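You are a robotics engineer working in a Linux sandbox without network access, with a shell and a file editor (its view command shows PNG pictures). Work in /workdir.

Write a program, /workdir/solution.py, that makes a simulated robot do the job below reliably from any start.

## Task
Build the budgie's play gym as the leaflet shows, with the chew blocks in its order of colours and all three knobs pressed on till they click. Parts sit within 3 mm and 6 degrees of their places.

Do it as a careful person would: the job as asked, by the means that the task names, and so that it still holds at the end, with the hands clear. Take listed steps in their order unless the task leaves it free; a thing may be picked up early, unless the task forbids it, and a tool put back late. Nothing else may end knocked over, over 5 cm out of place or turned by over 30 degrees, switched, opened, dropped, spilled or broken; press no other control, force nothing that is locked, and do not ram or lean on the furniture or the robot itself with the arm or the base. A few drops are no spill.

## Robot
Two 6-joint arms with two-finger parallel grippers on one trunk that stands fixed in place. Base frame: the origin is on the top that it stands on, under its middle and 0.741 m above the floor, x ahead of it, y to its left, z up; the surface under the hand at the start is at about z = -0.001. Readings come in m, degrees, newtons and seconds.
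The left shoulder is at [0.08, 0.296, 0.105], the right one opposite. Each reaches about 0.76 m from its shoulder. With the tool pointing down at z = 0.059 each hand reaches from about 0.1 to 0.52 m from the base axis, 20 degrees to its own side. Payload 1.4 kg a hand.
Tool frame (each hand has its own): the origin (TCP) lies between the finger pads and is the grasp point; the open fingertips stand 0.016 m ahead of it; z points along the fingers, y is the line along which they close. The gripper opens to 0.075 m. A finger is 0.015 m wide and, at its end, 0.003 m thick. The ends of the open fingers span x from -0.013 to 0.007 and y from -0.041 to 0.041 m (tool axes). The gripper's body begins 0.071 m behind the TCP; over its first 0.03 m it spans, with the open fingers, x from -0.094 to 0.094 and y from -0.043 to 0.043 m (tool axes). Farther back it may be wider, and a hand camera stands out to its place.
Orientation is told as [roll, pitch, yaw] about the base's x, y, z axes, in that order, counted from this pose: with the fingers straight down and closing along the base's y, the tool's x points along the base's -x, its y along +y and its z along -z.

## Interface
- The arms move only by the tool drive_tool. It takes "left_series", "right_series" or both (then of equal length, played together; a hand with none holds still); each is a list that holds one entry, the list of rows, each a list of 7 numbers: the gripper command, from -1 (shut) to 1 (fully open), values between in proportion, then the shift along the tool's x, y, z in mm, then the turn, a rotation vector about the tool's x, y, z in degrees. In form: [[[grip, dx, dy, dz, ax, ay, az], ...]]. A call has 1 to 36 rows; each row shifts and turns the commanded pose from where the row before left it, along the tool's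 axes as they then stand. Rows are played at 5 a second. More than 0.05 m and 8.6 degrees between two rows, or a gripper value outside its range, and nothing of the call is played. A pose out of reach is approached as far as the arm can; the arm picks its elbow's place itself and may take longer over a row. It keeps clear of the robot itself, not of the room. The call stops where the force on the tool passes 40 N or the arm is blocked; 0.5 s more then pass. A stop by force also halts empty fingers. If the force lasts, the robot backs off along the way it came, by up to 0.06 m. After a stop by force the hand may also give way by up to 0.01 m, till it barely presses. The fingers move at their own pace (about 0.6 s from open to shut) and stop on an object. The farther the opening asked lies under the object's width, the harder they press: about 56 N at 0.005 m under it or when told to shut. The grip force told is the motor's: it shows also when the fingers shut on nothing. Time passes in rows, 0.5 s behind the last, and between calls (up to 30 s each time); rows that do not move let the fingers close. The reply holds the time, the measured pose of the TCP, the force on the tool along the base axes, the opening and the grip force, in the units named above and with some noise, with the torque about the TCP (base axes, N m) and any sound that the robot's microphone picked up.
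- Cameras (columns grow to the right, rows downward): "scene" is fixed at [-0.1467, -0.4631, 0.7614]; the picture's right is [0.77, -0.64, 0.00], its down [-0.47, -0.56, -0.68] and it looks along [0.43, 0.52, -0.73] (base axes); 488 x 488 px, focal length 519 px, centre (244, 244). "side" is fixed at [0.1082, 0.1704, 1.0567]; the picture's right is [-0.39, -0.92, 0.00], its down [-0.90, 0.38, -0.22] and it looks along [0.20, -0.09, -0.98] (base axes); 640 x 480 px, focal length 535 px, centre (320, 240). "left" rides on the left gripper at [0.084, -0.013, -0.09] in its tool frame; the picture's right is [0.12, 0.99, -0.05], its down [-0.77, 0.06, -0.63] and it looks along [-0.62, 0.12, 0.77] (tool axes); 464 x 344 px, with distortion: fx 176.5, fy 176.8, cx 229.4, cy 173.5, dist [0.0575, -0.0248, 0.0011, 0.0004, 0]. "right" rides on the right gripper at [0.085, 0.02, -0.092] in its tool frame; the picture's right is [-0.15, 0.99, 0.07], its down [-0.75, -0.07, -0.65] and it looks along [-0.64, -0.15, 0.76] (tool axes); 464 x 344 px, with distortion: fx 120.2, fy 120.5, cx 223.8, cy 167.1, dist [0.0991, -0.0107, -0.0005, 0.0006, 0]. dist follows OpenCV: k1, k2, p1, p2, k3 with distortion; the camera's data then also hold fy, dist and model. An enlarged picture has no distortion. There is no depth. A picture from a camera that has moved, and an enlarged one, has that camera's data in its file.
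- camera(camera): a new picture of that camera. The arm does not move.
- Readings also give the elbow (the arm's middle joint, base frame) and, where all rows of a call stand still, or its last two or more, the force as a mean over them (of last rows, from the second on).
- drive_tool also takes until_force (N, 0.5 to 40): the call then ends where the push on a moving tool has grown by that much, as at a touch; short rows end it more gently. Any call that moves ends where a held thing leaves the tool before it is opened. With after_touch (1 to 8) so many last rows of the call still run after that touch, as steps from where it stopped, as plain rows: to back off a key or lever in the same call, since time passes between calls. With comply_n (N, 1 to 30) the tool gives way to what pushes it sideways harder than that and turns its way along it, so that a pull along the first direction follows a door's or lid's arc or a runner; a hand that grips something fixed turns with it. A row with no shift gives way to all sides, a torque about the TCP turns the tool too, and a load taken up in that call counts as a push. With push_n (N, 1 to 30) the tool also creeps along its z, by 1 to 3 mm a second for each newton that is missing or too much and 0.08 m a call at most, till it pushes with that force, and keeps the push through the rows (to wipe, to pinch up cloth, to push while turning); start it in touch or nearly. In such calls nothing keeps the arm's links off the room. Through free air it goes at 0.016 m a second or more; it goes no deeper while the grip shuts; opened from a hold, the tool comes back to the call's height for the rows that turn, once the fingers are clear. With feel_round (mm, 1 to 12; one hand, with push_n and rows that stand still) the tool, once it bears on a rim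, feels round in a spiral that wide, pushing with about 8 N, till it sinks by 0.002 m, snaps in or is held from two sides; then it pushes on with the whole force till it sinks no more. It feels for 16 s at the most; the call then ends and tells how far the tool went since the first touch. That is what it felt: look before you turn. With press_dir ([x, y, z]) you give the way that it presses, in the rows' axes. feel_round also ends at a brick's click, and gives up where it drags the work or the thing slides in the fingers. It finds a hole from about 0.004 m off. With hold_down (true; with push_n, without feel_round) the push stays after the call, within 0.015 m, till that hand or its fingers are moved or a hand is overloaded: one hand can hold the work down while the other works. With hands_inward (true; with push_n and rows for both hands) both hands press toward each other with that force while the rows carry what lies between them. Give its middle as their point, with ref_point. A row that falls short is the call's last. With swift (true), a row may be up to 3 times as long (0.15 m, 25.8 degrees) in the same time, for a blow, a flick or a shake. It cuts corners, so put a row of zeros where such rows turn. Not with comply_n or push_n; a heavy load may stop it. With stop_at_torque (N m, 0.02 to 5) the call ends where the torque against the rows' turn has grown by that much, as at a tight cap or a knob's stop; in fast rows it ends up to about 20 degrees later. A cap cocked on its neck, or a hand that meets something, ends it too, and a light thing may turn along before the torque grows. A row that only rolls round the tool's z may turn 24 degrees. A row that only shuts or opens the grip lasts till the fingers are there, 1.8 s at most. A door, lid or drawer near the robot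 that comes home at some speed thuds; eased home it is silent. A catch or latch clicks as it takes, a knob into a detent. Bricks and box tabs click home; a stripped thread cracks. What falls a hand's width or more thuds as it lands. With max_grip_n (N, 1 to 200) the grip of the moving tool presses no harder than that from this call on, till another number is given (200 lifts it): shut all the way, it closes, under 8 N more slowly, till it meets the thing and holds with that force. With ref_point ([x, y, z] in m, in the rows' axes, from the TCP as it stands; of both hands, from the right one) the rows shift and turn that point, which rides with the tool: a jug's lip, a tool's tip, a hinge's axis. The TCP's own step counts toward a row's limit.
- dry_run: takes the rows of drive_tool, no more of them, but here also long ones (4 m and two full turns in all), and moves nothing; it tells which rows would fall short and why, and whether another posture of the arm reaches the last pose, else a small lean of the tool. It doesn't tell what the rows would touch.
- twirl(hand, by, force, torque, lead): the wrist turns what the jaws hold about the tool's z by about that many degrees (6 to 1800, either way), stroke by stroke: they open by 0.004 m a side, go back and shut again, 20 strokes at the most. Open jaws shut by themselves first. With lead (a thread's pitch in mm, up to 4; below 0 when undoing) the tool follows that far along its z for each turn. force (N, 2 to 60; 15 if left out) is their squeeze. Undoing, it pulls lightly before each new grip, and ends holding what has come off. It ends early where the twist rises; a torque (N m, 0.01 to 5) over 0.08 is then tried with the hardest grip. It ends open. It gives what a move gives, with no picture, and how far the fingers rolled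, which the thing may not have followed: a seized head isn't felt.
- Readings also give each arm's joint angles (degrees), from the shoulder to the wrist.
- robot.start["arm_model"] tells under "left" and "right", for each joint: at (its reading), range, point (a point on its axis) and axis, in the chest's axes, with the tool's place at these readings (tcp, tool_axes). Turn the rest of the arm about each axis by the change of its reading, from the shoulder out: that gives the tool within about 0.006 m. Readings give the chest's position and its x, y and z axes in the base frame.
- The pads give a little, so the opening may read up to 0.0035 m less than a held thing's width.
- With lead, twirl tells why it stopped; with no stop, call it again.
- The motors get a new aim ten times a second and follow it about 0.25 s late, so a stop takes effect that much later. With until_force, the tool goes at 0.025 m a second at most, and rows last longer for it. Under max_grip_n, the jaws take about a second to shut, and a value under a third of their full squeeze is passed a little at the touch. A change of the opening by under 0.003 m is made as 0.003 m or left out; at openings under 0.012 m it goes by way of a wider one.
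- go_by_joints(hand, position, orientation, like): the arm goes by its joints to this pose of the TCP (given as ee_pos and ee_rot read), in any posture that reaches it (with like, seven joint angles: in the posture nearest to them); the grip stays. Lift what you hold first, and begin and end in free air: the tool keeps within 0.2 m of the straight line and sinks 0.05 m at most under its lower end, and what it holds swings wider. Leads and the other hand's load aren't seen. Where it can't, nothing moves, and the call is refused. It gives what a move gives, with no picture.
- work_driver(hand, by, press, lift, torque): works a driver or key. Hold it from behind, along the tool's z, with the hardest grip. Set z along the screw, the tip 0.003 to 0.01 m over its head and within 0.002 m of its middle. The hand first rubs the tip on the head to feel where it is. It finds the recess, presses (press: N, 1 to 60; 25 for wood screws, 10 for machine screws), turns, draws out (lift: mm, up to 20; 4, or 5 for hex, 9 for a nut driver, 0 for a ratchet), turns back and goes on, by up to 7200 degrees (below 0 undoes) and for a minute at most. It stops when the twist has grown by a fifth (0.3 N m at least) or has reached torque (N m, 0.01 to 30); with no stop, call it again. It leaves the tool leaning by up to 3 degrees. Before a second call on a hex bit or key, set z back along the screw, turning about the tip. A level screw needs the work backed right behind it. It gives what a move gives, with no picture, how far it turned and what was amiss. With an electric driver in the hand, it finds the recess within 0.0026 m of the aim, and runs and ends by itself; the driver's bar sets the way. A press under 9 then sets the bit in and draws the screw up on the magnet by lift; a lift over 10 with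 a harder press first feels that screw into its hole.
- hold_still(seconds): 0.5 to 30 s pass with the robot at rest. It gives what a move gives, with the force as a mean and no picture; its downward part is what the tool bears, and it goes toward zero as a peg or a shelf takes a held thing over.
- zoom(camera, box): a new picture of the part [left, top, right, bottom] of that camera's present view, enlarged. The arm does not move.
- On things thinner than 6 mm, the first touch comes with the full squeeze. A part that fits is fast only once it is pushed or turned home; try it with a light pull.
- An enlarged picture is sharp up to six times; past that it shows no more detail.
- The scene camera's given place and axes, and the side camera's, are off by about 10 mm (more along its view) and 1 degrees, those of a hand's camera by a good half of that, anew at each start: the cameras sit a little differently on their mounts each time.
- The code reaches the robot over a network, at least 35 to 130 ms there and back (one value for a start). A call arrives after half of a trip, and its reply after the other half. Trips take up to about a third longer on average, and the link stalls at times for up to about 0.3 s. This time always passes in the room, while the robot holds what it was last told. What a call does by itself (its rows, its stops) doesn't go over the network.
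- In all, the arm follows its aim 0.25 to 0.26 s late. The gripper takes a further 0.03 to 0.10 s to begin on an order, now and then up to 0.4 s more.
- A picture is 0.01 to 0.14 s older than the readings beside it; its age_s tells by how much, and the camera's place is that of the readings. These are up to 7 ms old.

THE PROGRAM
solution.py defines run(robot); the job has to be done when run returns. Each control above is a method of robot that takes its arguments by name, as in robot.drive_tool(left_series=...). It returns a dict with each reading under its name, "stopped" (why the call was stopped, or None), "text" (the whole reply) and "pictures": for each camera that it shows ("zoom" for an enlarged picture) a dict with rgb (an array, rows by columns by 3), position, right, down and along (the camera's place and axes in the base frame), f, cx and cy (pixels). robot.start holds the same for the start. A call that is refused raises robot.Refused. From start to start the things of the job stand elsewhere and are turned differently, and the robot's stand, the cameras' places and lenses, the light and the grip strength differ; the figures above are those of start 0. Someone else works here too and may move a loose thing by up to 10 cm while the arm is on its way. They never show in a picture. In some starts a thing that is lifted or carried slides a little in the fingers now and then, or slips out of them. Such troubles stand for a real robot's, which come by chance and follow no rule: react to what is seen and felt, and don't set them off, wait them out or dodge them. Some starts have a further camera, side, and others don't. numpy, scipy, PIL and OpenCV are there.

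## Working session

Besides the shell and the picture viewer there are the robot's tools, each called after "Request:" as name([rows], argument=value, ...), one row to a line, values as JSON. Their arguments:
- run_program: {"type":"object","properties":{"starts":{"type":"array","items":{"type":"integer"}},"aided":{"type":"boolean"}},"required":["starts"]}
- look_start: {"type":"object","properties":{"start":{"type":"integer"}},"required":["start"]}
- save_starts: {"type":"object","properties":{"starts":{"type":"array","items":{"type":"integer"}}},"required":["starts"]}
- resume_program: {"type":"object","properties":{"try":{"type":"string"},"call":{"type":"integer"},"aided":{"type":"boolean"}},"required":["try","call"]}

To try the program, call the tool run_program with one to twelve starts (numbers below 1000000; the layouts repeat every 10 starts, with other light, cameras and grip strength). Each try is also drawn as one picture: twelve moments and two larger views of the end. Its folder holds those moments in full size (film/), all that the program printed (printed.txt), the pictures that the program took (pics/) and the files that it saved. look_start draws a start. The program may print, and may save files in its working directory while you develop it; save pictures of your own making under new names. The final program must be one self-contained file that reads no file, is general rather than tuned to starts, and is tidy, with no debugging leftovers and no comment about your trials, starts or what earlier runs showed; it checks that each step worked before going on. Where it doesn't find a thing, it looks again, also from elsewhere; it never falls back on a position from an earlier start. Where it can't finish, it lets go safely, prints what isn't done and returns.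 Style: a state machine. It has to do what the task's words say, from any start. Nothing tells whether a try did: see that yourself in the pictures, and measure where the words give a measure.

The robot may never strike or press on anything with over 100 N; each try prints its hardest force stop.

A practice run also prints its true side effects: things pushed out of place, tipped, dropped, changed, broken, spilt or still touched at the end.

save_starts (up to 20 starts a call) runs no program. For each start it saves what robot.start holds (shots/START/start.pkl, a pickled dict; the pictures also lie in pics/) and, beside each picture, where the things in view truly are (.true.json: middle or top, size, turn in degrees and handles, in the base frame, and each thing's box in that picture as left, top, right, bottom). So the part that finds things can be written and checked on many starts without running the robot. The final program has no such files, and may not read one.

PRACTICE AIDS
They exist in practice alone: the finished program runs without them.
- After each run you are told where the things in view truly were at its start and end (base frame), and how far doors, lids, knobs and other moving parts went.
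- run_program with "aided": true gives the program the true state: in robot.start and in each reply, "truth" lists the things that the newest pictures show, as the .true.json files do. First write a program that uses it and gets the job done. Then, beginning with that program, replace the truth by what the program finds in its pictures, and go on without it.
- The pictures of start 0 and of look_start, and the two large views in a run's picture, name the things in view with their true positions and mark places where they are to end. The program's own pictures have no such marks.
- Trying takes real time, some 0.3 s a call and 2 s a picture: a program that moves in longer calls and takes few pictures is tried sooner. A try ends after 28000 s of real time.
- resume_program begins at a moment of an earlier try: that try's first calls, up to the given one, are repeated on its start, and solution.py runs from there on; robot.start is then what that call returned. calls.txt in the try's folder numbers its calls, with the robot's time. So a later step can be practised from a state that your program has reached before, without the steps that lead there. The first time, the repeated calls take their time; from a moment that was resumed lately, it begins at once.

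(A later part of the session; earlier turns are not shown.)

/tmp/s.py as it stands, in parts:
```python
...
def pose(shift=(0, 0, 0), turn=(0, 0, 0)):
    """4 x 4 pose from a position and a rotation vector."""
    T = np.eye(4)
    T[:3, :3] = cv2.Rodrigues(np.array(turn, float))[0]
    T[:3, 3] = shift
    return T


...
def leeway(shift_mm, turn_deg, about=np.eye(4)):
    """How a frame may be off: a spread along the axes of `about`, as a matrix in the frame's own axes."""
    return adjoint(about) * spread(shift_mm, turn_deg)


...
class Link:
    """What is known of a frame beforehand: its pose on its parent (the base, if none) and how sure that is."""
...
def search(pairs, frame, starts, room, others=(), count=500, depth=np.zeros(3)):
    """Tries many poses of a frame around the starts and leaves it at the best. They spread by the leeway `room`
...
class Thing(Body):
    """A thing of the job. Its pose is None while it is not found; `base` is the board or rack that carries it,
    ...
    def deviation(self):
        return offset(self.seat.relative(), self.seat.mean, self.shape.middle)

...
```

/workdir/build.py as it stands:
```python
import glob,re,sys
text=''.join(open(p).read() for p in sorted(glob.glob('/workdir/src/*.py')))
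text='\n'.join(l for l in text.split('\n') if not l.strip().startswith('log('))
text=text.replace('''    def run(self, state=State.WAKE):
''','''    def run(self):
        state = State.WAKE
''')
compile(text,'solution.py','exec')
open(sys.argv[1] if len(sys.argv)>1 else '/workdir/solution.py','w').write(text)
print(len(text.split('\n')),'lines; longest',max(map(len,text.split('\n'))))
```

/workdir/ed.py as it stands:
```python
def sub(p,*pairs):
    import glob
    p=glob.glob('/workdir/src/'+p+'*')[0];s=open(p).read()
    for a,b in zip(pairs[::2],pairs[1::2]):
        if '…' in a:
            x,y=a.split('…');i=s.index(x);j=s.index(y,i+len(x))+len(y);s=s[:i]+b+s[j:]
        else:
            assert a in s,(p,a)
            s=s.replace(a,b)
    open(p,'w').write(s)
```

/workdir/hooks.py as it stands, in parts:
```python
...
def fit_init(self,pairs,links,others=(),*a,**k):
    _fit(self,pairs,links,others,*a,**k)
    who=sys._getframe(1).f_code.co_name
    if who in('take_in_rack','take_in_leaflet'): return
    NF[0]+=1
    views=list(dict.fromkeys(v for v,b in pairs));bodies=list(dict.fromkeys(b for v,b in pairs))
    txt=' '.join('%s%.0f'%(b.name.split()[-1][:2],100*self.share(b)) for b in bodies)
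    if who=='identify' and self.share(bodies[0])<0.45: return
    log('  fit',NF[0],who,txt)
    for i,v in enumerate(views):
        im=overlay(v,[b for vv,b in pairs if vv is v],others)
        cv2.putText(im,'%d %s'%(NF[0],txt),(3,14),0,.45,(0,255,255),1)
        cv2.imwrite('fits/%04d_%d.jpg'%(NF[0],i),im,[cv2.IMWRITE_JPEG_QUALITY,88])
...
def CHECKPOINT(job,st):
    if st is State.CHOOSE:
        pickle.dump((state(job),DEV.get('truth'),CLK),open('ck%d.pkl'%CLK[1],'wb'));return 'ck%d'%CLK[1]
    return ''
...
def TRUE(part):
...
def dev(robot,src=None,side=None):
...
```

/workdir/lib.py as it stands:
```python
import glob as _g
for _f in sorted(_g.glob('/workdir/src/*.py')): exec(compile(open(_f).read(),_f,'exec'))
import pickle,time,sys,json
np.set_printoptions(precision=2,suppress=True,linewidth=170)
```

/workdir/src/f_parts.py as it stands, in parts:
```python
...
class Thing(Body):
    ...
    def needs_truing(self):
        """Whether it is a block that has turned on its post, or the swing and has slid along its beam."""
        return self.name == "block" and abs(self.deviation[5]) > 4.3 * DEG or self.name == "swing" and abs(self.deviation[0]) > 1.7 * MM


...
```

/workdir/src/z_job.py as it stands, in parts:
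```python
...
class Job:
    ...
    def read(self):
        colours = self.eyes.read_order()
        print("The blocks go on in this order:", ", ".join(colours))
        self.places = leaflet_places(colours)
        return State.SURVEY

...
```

```bash
cd /workdir && grep -v "fit \|moved" runs/038_start174/log.txt | cut -c13- | sed 's/  */ /g;s/\[ /[/g;s/ \]/]/g' | cut -c1-230; grep -o "sw[0-9]*$" runs/038_start174/log.txt | tr '\n' ' '
```

```text
STATE CHOOSE ck971
STATE INSPECT 
 examined [-0.48 -0.17 -0.16 -0.07 0.06 6.45] [0.31 0.04 0.06 0.25 0.07 5.22] [-0.08 0.45 -0.01 -0.02 -0.07 -0.36] [-0.02 0.47 -0.09 0.98 0.73 -0.11] beam -45.0 swing -46.4
STATE SET_TRUE 
 touch 4.0972526913961405 right
STATE INSPECT 
 examined [-0.42 -0.5 -0.21 -0.21 0.09 -0.25] [0.34 0.27 0.01 0.33 0.14 1.11] [-0.36 0.27 -0.11 -0.19 0.11 -2.76] [-0.32 0.33 0.12 0.82 0.29 -2.62] beam -45.0 swing -46.4
STATE SET_TRUE 
 touch 3.130658521796156 left
STATE INSPECT 
 examined [-0.04 0.22 -0.09 0.1 -0. 5.18] [0.55 -0.39 -0.18 -0.22 0.19 1.2] [-0.64 0.47 -0.11 0.09 0.11 -0.64] [0.3 0.05 -0.1 0.78 0.25 -0.3] beam -45.0 swing -46.4
STATE SET_TRUE 
 touch 3.4763963217985228 right
STATE INSPECT 
 examined [-0.09 -0.12 -0.17 -0.19 -0.05 -0.49] [0.02 -0.34 0.02 -0.07 0.29 -0.83] [-0.21 -0.14 -0.17 -0.21 0.04 -2.78] [-0.04 -0.19 0.08 0.23 0.77 -3.19] beam -45.0 swing -46.4
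STATE SET_TRUE 
 touch 3.0679761704742843 left
STATE INSPECT 
 examined [-0.24 -0.2 -0.14 -0.05 -0.02 0.28] [0.01 -0.33 -0.07 -0.05 0.41 -0.02] [-0.29 -0.08 -0.25 -0.08 0.07 -0.6] [0.08 -0.02 0.06 1.23 0.6 -0.67] beam -45.0 swing -46.4
 examined [-1.82 -0.28 0.94 -0.06 0.08 -0.08] beam -45.0 swing -46.4
STATE SET_TRUE 
 touch 3.5826410945846154 left
 centring -2.7 -44.9 [-2.67 0.02 0.27 -0.14 0.05 0.02] [0.34 0.56 0.9 -0.5 -0.28 0.22] T[-0. -1. -0.] 0 beam -45.0 swing -46.4
 centring -2.3 -45.0 [-2.35 0.01 0.44 -0.23 -0.05 -0.02] [-0.11 -0.07 0.89 -0.79 -0.21 0.39] T[0. -1. -0.] 0 beam -45.0 swing -46.4
 centring -2.2 -44.2 [-1.41 -0.07 0.49 -0.18 -0.15 -0.04] [-1.31 -2.33 1.56 -1.84 0.21 0.13] T[-0. -1. 1.] 0 beam -43.7 swing -45.0
 centring -2.0 -42.9 [-0.01 -0.87 0.6 -0.75 -0.12 -0.03] [-1.36 -2.22 1.53 -2.52 0.07 0.02] T[-0. -1. 0.] 0 beam -42.4 swing -43.7
 centring -1.3 -42.6 [1.01 -1.17 0.29 -0.97 0.02 -0.07] [-1.58 -2.24 2.12 -3.09 0.21 -0.02] T[-0. -2. 1.] 1 beam -42.4 swing -42.4
 centring 0.8 -42.8 [2.9 -0.68 0.02 -0.4 -0.02 -0.17] [-1.39 -2.53 3.06 -3.48 0.84 -0.11] T[-1. -2. 1.] 0 beam -42.4 swing -40.1
STATE INSPECT 
 examined [-0.26 -0.21 -0.02 -0.23 -0.02 0.14] [-0.12 -0.46 0.02 -0.04 0.43 0.08] [-0.28 -0.24 -0.2 -0.21 0.01 -0.75] [-0.04 -0.08 -0.04 -0.05 1. -0.69] beam -45.0 swing -41.9
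 examined [2.44 -0.01 1.23 0.59 0.05 -0.07] beam -45.0 swing -41.9
STATE SET_TRUE 
 touch 3.4897644097190907 left
 centring 0.3 -45.0 [-0.08 0.23 -0.71 0.84 0.22 -0.17] [0.14 -0.12 -1.88 0.27 0.07 0.13] T[-1. -3. 2.] 1 beam -45.0 swing -41.9
STATE INSPECT 
 examined [-0.28 -0.19 -0.1 0.21 -0.24 0.17] [-0.04 -0.31 -0.16 -0.31 0.48 0.36] [-0.17 -0.12 -0.3 -0.02 -0.02 -0.68] [0.05 -0.02 0.1 0.58 0.35 0.05] beam -45.0 swing -41.9
 examined [2.16 -0.21 0.87 0.78 0.06 -0.07] beam -45.0 swing -41.9
STATE SET_TRUE 
 touch 3.473525883388085 left
 centring 1.0 -44.9 [0.85 0.05 -0.17 0.69 0.23 -0.2] [-0.12 -1.71 -0.03 -0.25 -0.46 -0.2] T[-1. -2. 1.] 1 beam -45.0 swing -41.9
 centring 0.7 -45.0 [0.53 0.1 -0.33 0.75 0.17 -0.22] [0.26 0.58 0.24 0.63 -0.59 0.09] T[-1. -3. 1.] 1 beam -45.0 swing -41.9
 centring 0.5 -45.0 [0.32 0.14 -0.49 0.8 0.21 -0.22] [0.42 1.61 0.41 0.71 -0.54 0.23] T[-1. -3. 2.] 1 beam -45.0 swing -41.9
STATE INSPECT 
 examined [-0.25 -0.13 -0.18 -0.17 0.03 0.15] [-0.13 -0.43 0.03 0.19 0.56 0.25] [-0.25 -0.12 -0.11 -0.21 0.06 -0.56] [0.03 0.01 0.06 0.25 -0.54 -0.63] beam -45.0 swing -41.9
 examined [2.29 -0.03 1.04 0.58 0.03 -0.08] beam -45.0 swing -41.9
STATE SET_TRUE 
 touch 3.482573179401059 left
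 centring 2.5 -45.1 [2.31 -0.08 0.53 0.39 0.3 -0.19] [1.74 2.32 -2.62 0.33 -0.67 0.61] T[0. -1. 1.] 1 beam -45.0 swing -41.9
 centring 0.9 -46.3 [-0.52 -0.28 0.13 0.07 0.13 -0.29] [1.71 1.72 -1.75 1.13 -1.44 1.] T[0. -2. 1.] 0 beam -46.4 swing -44.1
 centring 0.7 -46.2 [-0.6 0.39 0.23 0.37 0.18 -0.68] [1.89 1.83 -1.76 1.14 -1.4 1.37] T[1. -1. 1.] 0 beam -46.4 swing -44.6
 centring 0.4 -47.1 [-1.84 0.42 0.3 0.1 0.32 -0.59] [1.6 2.49 -1.75 1.48 -1.71 1.45] T[-0. -0. 1.] 0 beam -47.3 swing -46.4
STATE INSPECT 
 examined [-0.21 -0.13 -0.15 -0.04 -0. 0.27] [-0.14 -0.43 0.04 -0.12 0.54 0.3] [-0.28 -0.12 -0.36 -0.05 -0.09 -0.44] [0.01 -0.03 0.09 0.49 0.77 -0.49] beam -45.0 swing -43.2
 examined [1.14 0.17 1.02 0.43 0.07 -0.12] beam -45.0 swing -43.2
FINAL side 0.2/0 side 0.5/1 rung 0.4/0 rung 0.1/0 rung 0.4/0 post 0.5/0 cup 0.0/0 lock 0.2/2 lock 0.1/3 lock 0.0/0 lock 0.3/0 knob 0.5/0 post 0.2/0 post 0.3/0 beam 0.7/1 knob 0.1/0 knob 0.1/0 wing 1.5/0
sw67 sw33 sw31 sw35 sw44 sw47 sw62 sw66 sw64 sw49 sw49 sw44 sw35 sw33 sw67 sw64 sw46 sw44 sw44 sw40 sw51 sw54 sw72 sw76 sw48 sw44 sw33 sw29 sw29 sw78 sw68 sw34 sw32 sw37 sw50 sw53 sw69 sw68 sw70 sw49 sw43 sw42 sw44 sw40 sw67 sw72 sw40 sw39 sw40 sw43 sw46 sw70 sw70 sw72 sw53 sw45 sw44 sw46 sw44 sw73 sw59 sw35 sw33 sw34 sw38 sw37 sw54 sw60 sw62 sw45 sw38 sw34 sw30 sw30 sw70 sw34 sw1 sw4 sw10 sw13 sw13 sw41 sw32 sw61 sw34 sw30 sw14 sw10 sw6 sw66 sw53 sw0 sw8 sw7 sw12 sw30 sw35 sw63 sw30 sw31 sw18 sw8 sw6 sw4 sw58 sw68 sw36 sw36 sw36 sw43 sw57 sw61 sw68 sw65 sw61 sw52 sw47 sw47 sw43 sw68 sw60 sw36 sw33 sw36 sw37 sw46 sw57 sw61 sw68 sw47 sw38 sw32 sw31 sw29 sw67 sw44 sw9 sw9 sw13 sw15 sw24 sw40 sw45 sw59 sw27 sw25 sw19 sw14 sw14 sw60 sw73 sw20 sw20 sw19 sw41 sw44 sw45 sw74 sw63 sw41 sw38 sw16 sw19 sw18 sw73 sw72 sw22 sw23 sw23 sw37 sw39 sw56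 sw74 sw61 sw44 sw41 sw22 sw21 sw22 sw74 sw64 sw32 sw33 sw39 sw42 sw52 sw66 sw64 sw56 sw54 sw46 sw41 sw33 sw31 sw66 sw79 sw48 sw42 sw50 sw51 sw55 sw76 sw79 sw78 sw59 sw56 sw54 sw48 sw42 sw80 sw71 sw34 sw40 sw43 sw47 sw47 sw67 sw71 sw68 sw55 sw43 sw42 sw41 sw38 sw71 sw59 sw27 sw28 sw29 sw28 sw38 sw56 sw60 sw66 sw39 sw34 sw29 sw29 sw31 sw65 sw54 sw28 sw28 sw26 sw27 sw36 sw54 sw55 sw63 sw44 sw34 sw30 sw31 sw31 sw62 sw62 sw35 sw37 sw33 sw37 sw52 sw53 sw70 sw66 sw50 sw46 sw37 sw30 sw29 sw72 sw49 sw40 sw36 sw34 sw32 sw37 sw49 sw49 sw58 sw45 sw38 sw24 sw20 sw19 sw56 sw34 sw1 sw4 sw9 sw13 sw14 sw44 sw33 sw56 sw34 sw30 sw13 sw13 sw8 sw66 sw59 sw4 sw6 sw11 sw17 sw41 sw36 sw62 sw34 sw32 sw18 sw8 sw6 sw6 sw67 sw76 sw33 sw35 sw36 sw45 sw53 sw59 sw76 sw68 sw54 sw50 sw38 sw37 sw38 sw76 sw50 sw18 sw16 sw16 sw27 sw34 sw45 sw53 sw59 sw29 sw30 sw22 sw19 sw18 sw60 sw49 sw11 sw12 sw14 sw23 sw32 sw44 sw57 sw52 sw33 sw28 sw18 sw14 sw14 sw56 sw58 sw24 sw25 sw28 sw30 sw34 sw62 sw61 sw63 sw43 sw37 sw33 sw26 sw27 sw65 sw49 sw2 sw9 sw10 sw12 sw22 sw47 sw56 sw67 sw38 sw33 sw27 sw15 sw13 sw68 sw63 sw30 sw30 sw38 sw40 sw51 sw66 sw60 sw53 sw52 sw44 sw39 sw36 sw33 sw69 sw83 sw50 sw46 sw51 sw53 sw55 sw76 sw83 sw79 sw57 sw56 sw57 sw50 sw44 sw82 sw75 sw34 sw35 sw36 sw51 sw53 sw68 sw76 sw73 sw55 sw53 sw44 sw45 sw44 sw76 sw65 sw30 sw28 sw31 sw33 sw43 sw54 sw67 sw59 sw41 sw36 sw27 sw28 sw27 sw67 sw71 sw40 sw41 sw41 sw42 sw51 sw68 sw71 sw72 sw52 sw45 sw45 sw47 sw45 sw72 sw71 sw16 sw21 sw21 sw27 sw42 sw53 sw69 sw55 sw40 sw25 sw23 sw24 sw23 sw71 sw52 sw13 sw13 sw15 sw17 sw27 sw54 sw55 sw58 sw42 sw28 sw29 sw18 sw14 sw63 sw69 sw33 sw35 sw36 sw41 sw50 sw58 sw69 sw61 sw47 sw41 sw36 sw35 sw34 sw70 sw67 sw29 sw29 sw34 sw39 sw51 sw54 sw68 sw61 sw50 sw42 sw39 sw31 sw33 sw68 sw62 sw25 sw25 sw28 sw40 sw46 sw55 sw63 sw61 sw45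 sw37 sw30 sw29 sw27 sw61 sw59 sw25 sw26 sw27 sw34 sw46 sw49 sw59 sw59 sw44 sw39 sw29 sw28 sw29 sw59 sw61 sw28 sw31 sw31 sw40 sw43 sw52 sw58 sw57 sw46 sw39 sw29 sw27 sw26 sw59 sw67 sw30 sw26 sw27 sw46 sw49 sw55 sw65 sw53 sw42 sw39 sw26 sw25 sw26 sw62 sw62 sw27 sw28 sw30 sw37 sw47 sw50 sw62 sw54 sw38 sw38 sw31 sw26 sw24 sw62 sw63 sw27 sw30 sw31 sw36 sw48 sw51 sw61 sw57 sw44 sw36 sw27 sw24 sw29 sw61 sw54 sw27 sw28 sw27 sw31 sw40 sw51 sw52 sw59 sw58 sw43 sw39 sw35 sw30 sw65 sw63 sw35 sw37 sw38 sw39 sw51 sw60 sw62 sw59 sw44 sw44 sw45 sw42 sw39 sw63 sw84 sw45 sw44 sw47 sw58 sw62 sw81 sw83 sw78 sw59 sw57 sw49 sw49 sw46 sw84 sw73 sw36 sw36 sw40 sw50 sw50 sw64 sw73 sw74 sw48 sw43 sw48 sw46 sw45 sw74 sw70 sw40 sw42 sw45 sw47 sw51 sw70 sw70 sw64 sw62 sw57 sw46 sw47 sw45 sw70 sw75 sw40 sw41 sw43 sw49 sw51 sw68 sw74 sw75 sw47 sw43 sw41 sw41 sw39 sw75 sw68 sw30 sw32 sw34 sw38 sw45 sw58 sw68 sw58 sw47 sw40 sw35 sw34 sw33 sw68 sw58 sw24 sw28 sw30 sw38 sw46 sw54 sw56 sw56 sw44 sw42 sw40 sw37 sw30 sw57 sw63 sw28 sw27 sw27 sw37 sw43 sw59 sw62 sw56 sw43 sw38 sw33 sw34 sw25 sw63 sw65 sw27 sw28 sw31 sw36 sw44 sw59 sw65 sw61 sw53 sw39 sw35 sw32 sw27 sw64 sw65 sw32 sw35 sw39 sw47 sw49 sw62 sw63 sw59 sw47 sw45 sw42 sw39 sw36 sw64 sw48 sw12 sw14 sw18 sw18 sw31 sw40 sw47 sw61 sw37 sw26 sw16 sw15 sw14 sw61 sw56 sw34 sw34 sw35 sw37 sw39 sw49 sw55 sw67 sw47 sw36 sw34 sw27 sw24 sw71 sw60 sw31 sw30 sw33 sw33 sw44 sw55 sw58 sw68 sw48 sw43 sw30 sw30 sw25 sw68 sw59 sw39 sw37 sw39 sw38 sw45 sw58 sw56 sw73 sw45 sw39 sw32 sw29 sw27 sw74 sw74 sw36 sw38 sw42 sw45 sw49 sw66 sw74 sw64 sw52 sw48 sw43 sw42 sw39 sw74 sw66 sw24 sw28 sw31 sw38 sw42 sw57 sw65 sw61 sw46 sw43 sw41 sw37 sw34 sw63 sw68 sw27 sw29 sw32 sw41 sw52 sw64 sw67 sw65 sw43 sw43 sw44 sw45 sw36 sw66 sw63 sw27 sw25 sw29 sw35 sw46 sw62 sw65 sw60 sw48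 sw39 sw30 sw31 sw25 sw64 sw65 sw26 sw27 sw30 sw32 sw44 sw63 sw65 sw65 sw52 sw40 sw33 sw33 sw28 sw64 sw64 sw28 sw29 sw29 sw36 sw44 sw59 sw63 sw61 sw55 sw39 sw33 sw33 sw27 sw64 sw69 sw33 sw37 sw40 sw43 sw49 sw63 sw68 sw67 sw52 sw49 sw45 sw39 sw37 sw68 sw45 sw16 sw17 sw20 sw21 sw31 sw44 sw47 sw63 sw32 sw29 sw16 sw13 sw11 sw63 sw50 sw15 sw16 sw19 sw22 sw33 sw45 sw51 sw64 sw39 sw31 sw18 sw18 sw15 sw65 sw52 sw15 sw21 sw21 sw27 sw33 sw51 sw58 sw61 sw33 sw30 sw18 sw12 sw13 sw68 sw66 sw37 sw37 sw37 sw40 sw50 sw57 sw70 sw60 sw51 sw44 sw37 sw35 sw35 sw71 sw69 sw33 sw33 sw34 sw39 sw50 sw59 sw68 sw57 sw49 sw41 sw36 sw36 sw34 sw68 sw65 sw25 sw28 sw30 sw38 sw43 sw59 sw65 sw58 sw40 sw42 sw41 sw37 sw33 sw65 sw65 sw28 sw28 sw31 sw40 sw45 sw64 sw67 sw69 sw52 sw41 sw41 sw40 sw33 sw67 sw64 sw24 sw25 sw27 sw38 sw47 sw62 sw62 sw64 sw43 sw38 sw32 sw34 sw23 sw64 sw60 sw27 sw27 sw35 sw47 sw51 sw66 sw64 sw53 sw42 sw35 sw33 sw33 sw28 sw62 sw75 sw28 sw26 sw28 sw35 sw47 sw61 sw71 sw68 sw58 sw47 sw41 sw41 sw38 sw67 sw71 sw25 sw24 sw27 sw44 sw43 sw66 sw70 sw60 sw44 sw41 sw34 sw39 sw34 sw69 sw70 sw32 sw32 sw33 sw49 sw50 sw67 sw71 sw68 sw49 sw49 sw37 sw36 sw35 sw70 sw56 sw28 sw30 sw31 sw37 sw42 sw58 sw58 sw67 sw44 sw35 sw28 sw30 sw29 sw69 sw55 sw17 sw19 sw19 sw28 sw34 sw42 sw52 sw65 sw34 sw28 sw14 sw14 sw13 sw65 sw47 sw22 sw21 sw23 sw27 sw32 sw46 sw51 sw63 sw40 sw34 sw21 sw21 sw19 sw62 sw55 sw32 sw35 sw36 sw39 sw44 sw49 sw56 sw65 sw44 sw39 sw33 sw27 sw26 sw65 sw77 sw39 sw39 sw39 sw45 sw53 sw62 sw77 sw63 sw53 sw45 sw41 sw41 sw38 sw76 
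```

```bash
cd /workdir && cat > e1.py <<'E'
from ed import sub
sub('k','''        """Slides the swing to the beam's middle: the fingers straddle the beam between the hooks and push one along."""
''','''        """Slides the swing to the beam's middle: the fingers straddle the beam between the hooks and push one along.
        From there the camera can't tell higher from farther, so the swing's height is kept as it was last measured."""
        swing.seat = Link(swing, SLIDING, swing.seat.parent, swing.seat.mean @ pose(swing.deviation[2] * Z))
''')
sub('f','''SNUG = leeway((0.3, 0.3, 0.5), 0.6)
''','''SNUG = leeway((0.3, 0.3, 0.5), 0.6)
SLIDING = leeway((3, 1, 0.03), (2, 0.1, 0.7), pose(HOOK_SEAT * MM * Z))
''')
E
python3 e1.py && sed -i "s/if who in('take_in_rack','take_in_leaflet')/if who in('take_in_rack','take_in_leaflet','trace_swing')/" hooks.py && cat > solution.py <<'E'
exec(open('/workdir/lib.py').read());exec(open('/workdir/hooks.py').read())
Thing.needs_truing=property(lambda s: s.name == "swing" and abs(s.deviation[0]) > 0.3 * MM)
def run(robot): dev(robot,('037',{174:971}))
E
```

```text
(no output)
```

Request:
resume_program(try="037_start174", call=971, aided=true)

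```text
start 174: the program ran to its end; ended at 1128 s after 97 calls; force stops 0; side effects: none; picture: runs/039_start174/film.png
truly, at the start (base frame, m): play gym board middle [0.36, 0.182, 0.009], turned -116.0 degrees; swing post middle [0.59, 0.502, 0.096], turned 13.0 degrees; swing post middle [0.564, 0.448, 0.096], turned 25.0 degrees; top beam middle [0.519, 0.202, 0.0], turned 85.0 degrees; yellow swing middle [0.359, -0.195, 0.003], turned -76.0 degrees; ladder side middle [0.514, 0.472, 0.048], turned 64.0 degrees; ladder side middle [0.469, 0.493, 0.048], turned 64.0 degrees; ladder rung middle [0.282, -0.005, 0.0], turned -97.0 degrees; ladder rung middle [0.256, -0.042, 0.0], turned -117.0 degrees; ladder rung middle [0.24, -0.089, 0.0], turned -95.0 degrees; chew post middle [0.538, 0.394, 0.058], turned 115.0 degrees; blue chew block middle [0.443, -0.081, 0.003], turned -137.0 degrees; orange chew block middle [0.345, -0.081, 0.003], turned 157.0 degrees; green chew block middle [0.464, 0.083, 0.003], turned 153.0 degrees; pink chew block middle [0.501, -0.151, 0.003], turned 70.0 degrees; treat cup middle [0.134, 0.158, 0.011], turned -12.0 degrees
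truly, at the end (base frame, m): play gym board middle [0.36, 0.182, 0.009], turned -116.0 degrees; swing post middle [0.401, 0.134, 0.1], turned -2.0 degrees; swing post middle [0.463, 0.26, 0.1], turned -49.0 degrees; top beam middle [0.432, 0.197, 0.18], turned 64.0 degrees; yellow swing middle [0.432, 0.197, 0.139], turned -116.0 degrees; ladder side middle [0.327, 0.258, 0.054], turned -116.0 degrees; ladder side middle [0.381, 0.233, 0.054], turned -116.0 degrees; ladder rung middle [0.339, 0.213, 0.089], turned -116.0 degrees; ladder rung middle [0.369, 0.278, 0.041], turned -116.0 degrees; ladder rung middle [0.354, 0.245, 0.065], turned -116.0 degrees; chew post middle [0.357, 0.072, 0.062], turned 58.0 degrees; blue chew block middle [0.357, 0.072, 0.047], turned -109.0 degrees; orange chew block middle [0.357, 0.072, 0.065], turned 160.0 degrees; green chew block middle [0.357, 0.072, 0.083], turned 154.0 degrees; pink chew block middle [0.357, 0.072, 0.101], turned 154.0 degrees; treat cup middle [0.281, 0.117, 0.029], turned -44.0 degrees
The play gym is built.
```

```bash
cd /workdir && grep -v "fit \|moved\|STATE" runs/039_start174/log.txt | cut -c13- | sed 's/  */ /g;s/\[ /[/g;s/ \]/]/g' | cut -c1-230
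```

```text
 examined [-0.41 -0.09 -0.21 -0.2 0.18 6.07] [0.39 0.11 0. 0.12 0.12 5.1] [-0.11 0.37 -0.03 -0.08 -0.09 -0.38] [0. 0.44 -0.06 0.61 0.74 -0.24] beam -45.0 swing -46.4
 examined [-1.63 -0.15 0.94 -0.36 0.07 -0.07] beam -45.0 swing -46.4
 touch 3.8729682528471727 left
 centring -2.1 -44.9 [-1.92 -0.26 0. -0.22 -0.02 0.03] [0.35 0.48 0.33 0.27 0.02 0.31] T[1. -1. -1.] 0 beam -45.0 swing -46.4
 centring -2.0 -45.0 [-1.87 -0.23 -0. -0.16 -0.02 0.] [-0.07 -0.06 0.65 0.13 0.21 0.29] T[1. -1. -1.] 0 beam -45.0 swing -46.4
 centring -2.1 -44.9 [-1.91 -0.19 -0. -0.2 -0.02 0.01] [-0.56 -1.53 1.14 -0.41 0.29 0.15] T[0. -1. -1.] 0 beam -45.0 swing -46.4
 centring -1.8 -44.4 [-1.14 -0.22 -0. -0.04 -0.03 0.04] [-0.22 -2.38 1.2 -0.56 0.62 -0.01] T[1. -1. 0.] 0 beam -43.7 swing -45.5
 centring -0.6 -43.3 [1.18 0.09 -0. -0.25 -0.02 0.04] [-0.28 -2.33 2.14 -1.51 0.57 -0.15] T[1. -1. 0.] 0 beam -41.9 swing -43.2
 examined [-0.41 -0.12 -0.14 -0.31 0.22 6.17] [0.39 0.1 0.01 0.16 0.07 5.04] [-0.15 0.37 -0.04 -0.18 -0.01 -0.59] [-0.08 0.38 -0.06 0.58 0.89 -0.24] beam -45.0 swing -45.0
 examined [-0.14 0.01 0. 0.64 0.02 -0.12] beam -45.0 swing -45.0
FINAL side 0.4/0 side 1.1/1 rung 0.8/0 rung 0.7/0 rung 1.2/0 post 0.6/0 cup 0.0/0 lock 0.0/0 lock 0.0/0 lock 0.0/0 lock 0.2/1 knob 0.3/0 post 0.4/0 post 0.1/0 beam 1.2/1 knob 0.1/0 knob 0.1/0 wing 0.1/1
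```

```bash
cd /workdir && sed -i 's/abs(self.deviation\[5\]) > 4.3 \* DEG/abs(self.deviation[5]) > 4 * DEG/' src/f_parts.py && python3 build.py && rm -rf old/src_040 && cp -r src old/src_040 && python3 -c "
import solution,re
t=open('solution.py').read()
print([l for l in t.split('\n') if re.search(r'\blog\(|TRUE\(|CHECKPOINT|open\(',l)])" && python3 -m pyflakes solution.py 2>&1 | head; sed -n 1,40p solution.py
```

```text
2531 lines; longest 152
['            contrast = 0.5 * np.log(self.tone + 0.04)', '        sizes = np.log(areas * (apply(inverse(view.T), places)[:, 2] / view.f) ** 2 * (unit(places - eye) @ view.T[:3, 2]) / thing.kind.patch)']
python3.13: No module named pyflakes
import itertools
from contextlib import suppress
from dataclasses import dataclass, field
from enum import Enum, auto

import cv2
import numpy as np
from scipy.optimize import least_squares
from scipy.spatial import ConvexHull
from scipy.spatial.transform import Rotation

MM = 1e-3
DEG = np.pi / 180
X, Y, Z = np.eye(3)
HANDS = ("left", "right")


# ---------------------------------------------------------------- poses

def norm(v):
    return np.linalg.norm(v, axis=-1)


def unit(v):
    v = np.asarray(v, float)
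    return v / np.maximum(norm(v), 1e-12)[..., None]


def pose(shift=(0, 0, 0), turn=(0, 0, 0)):
    """4 x 4 pose from a position and a rotation vector."""
    T = np.eye(4)
    T[:3, :3] = cv2.Rodrigues(np.array(turn, float))[0]
    T[:3, 3] = shift
    return T


def nudges(twists):
    """Poses from an array of (shift, rotation vector) rows."""
    T = np.tile(np.eye(4), (len(twists), 1, 1))
    T[:, :3, :3] = Rotation.from_rotvec(twists[:, 3:]).as_matrix()
```

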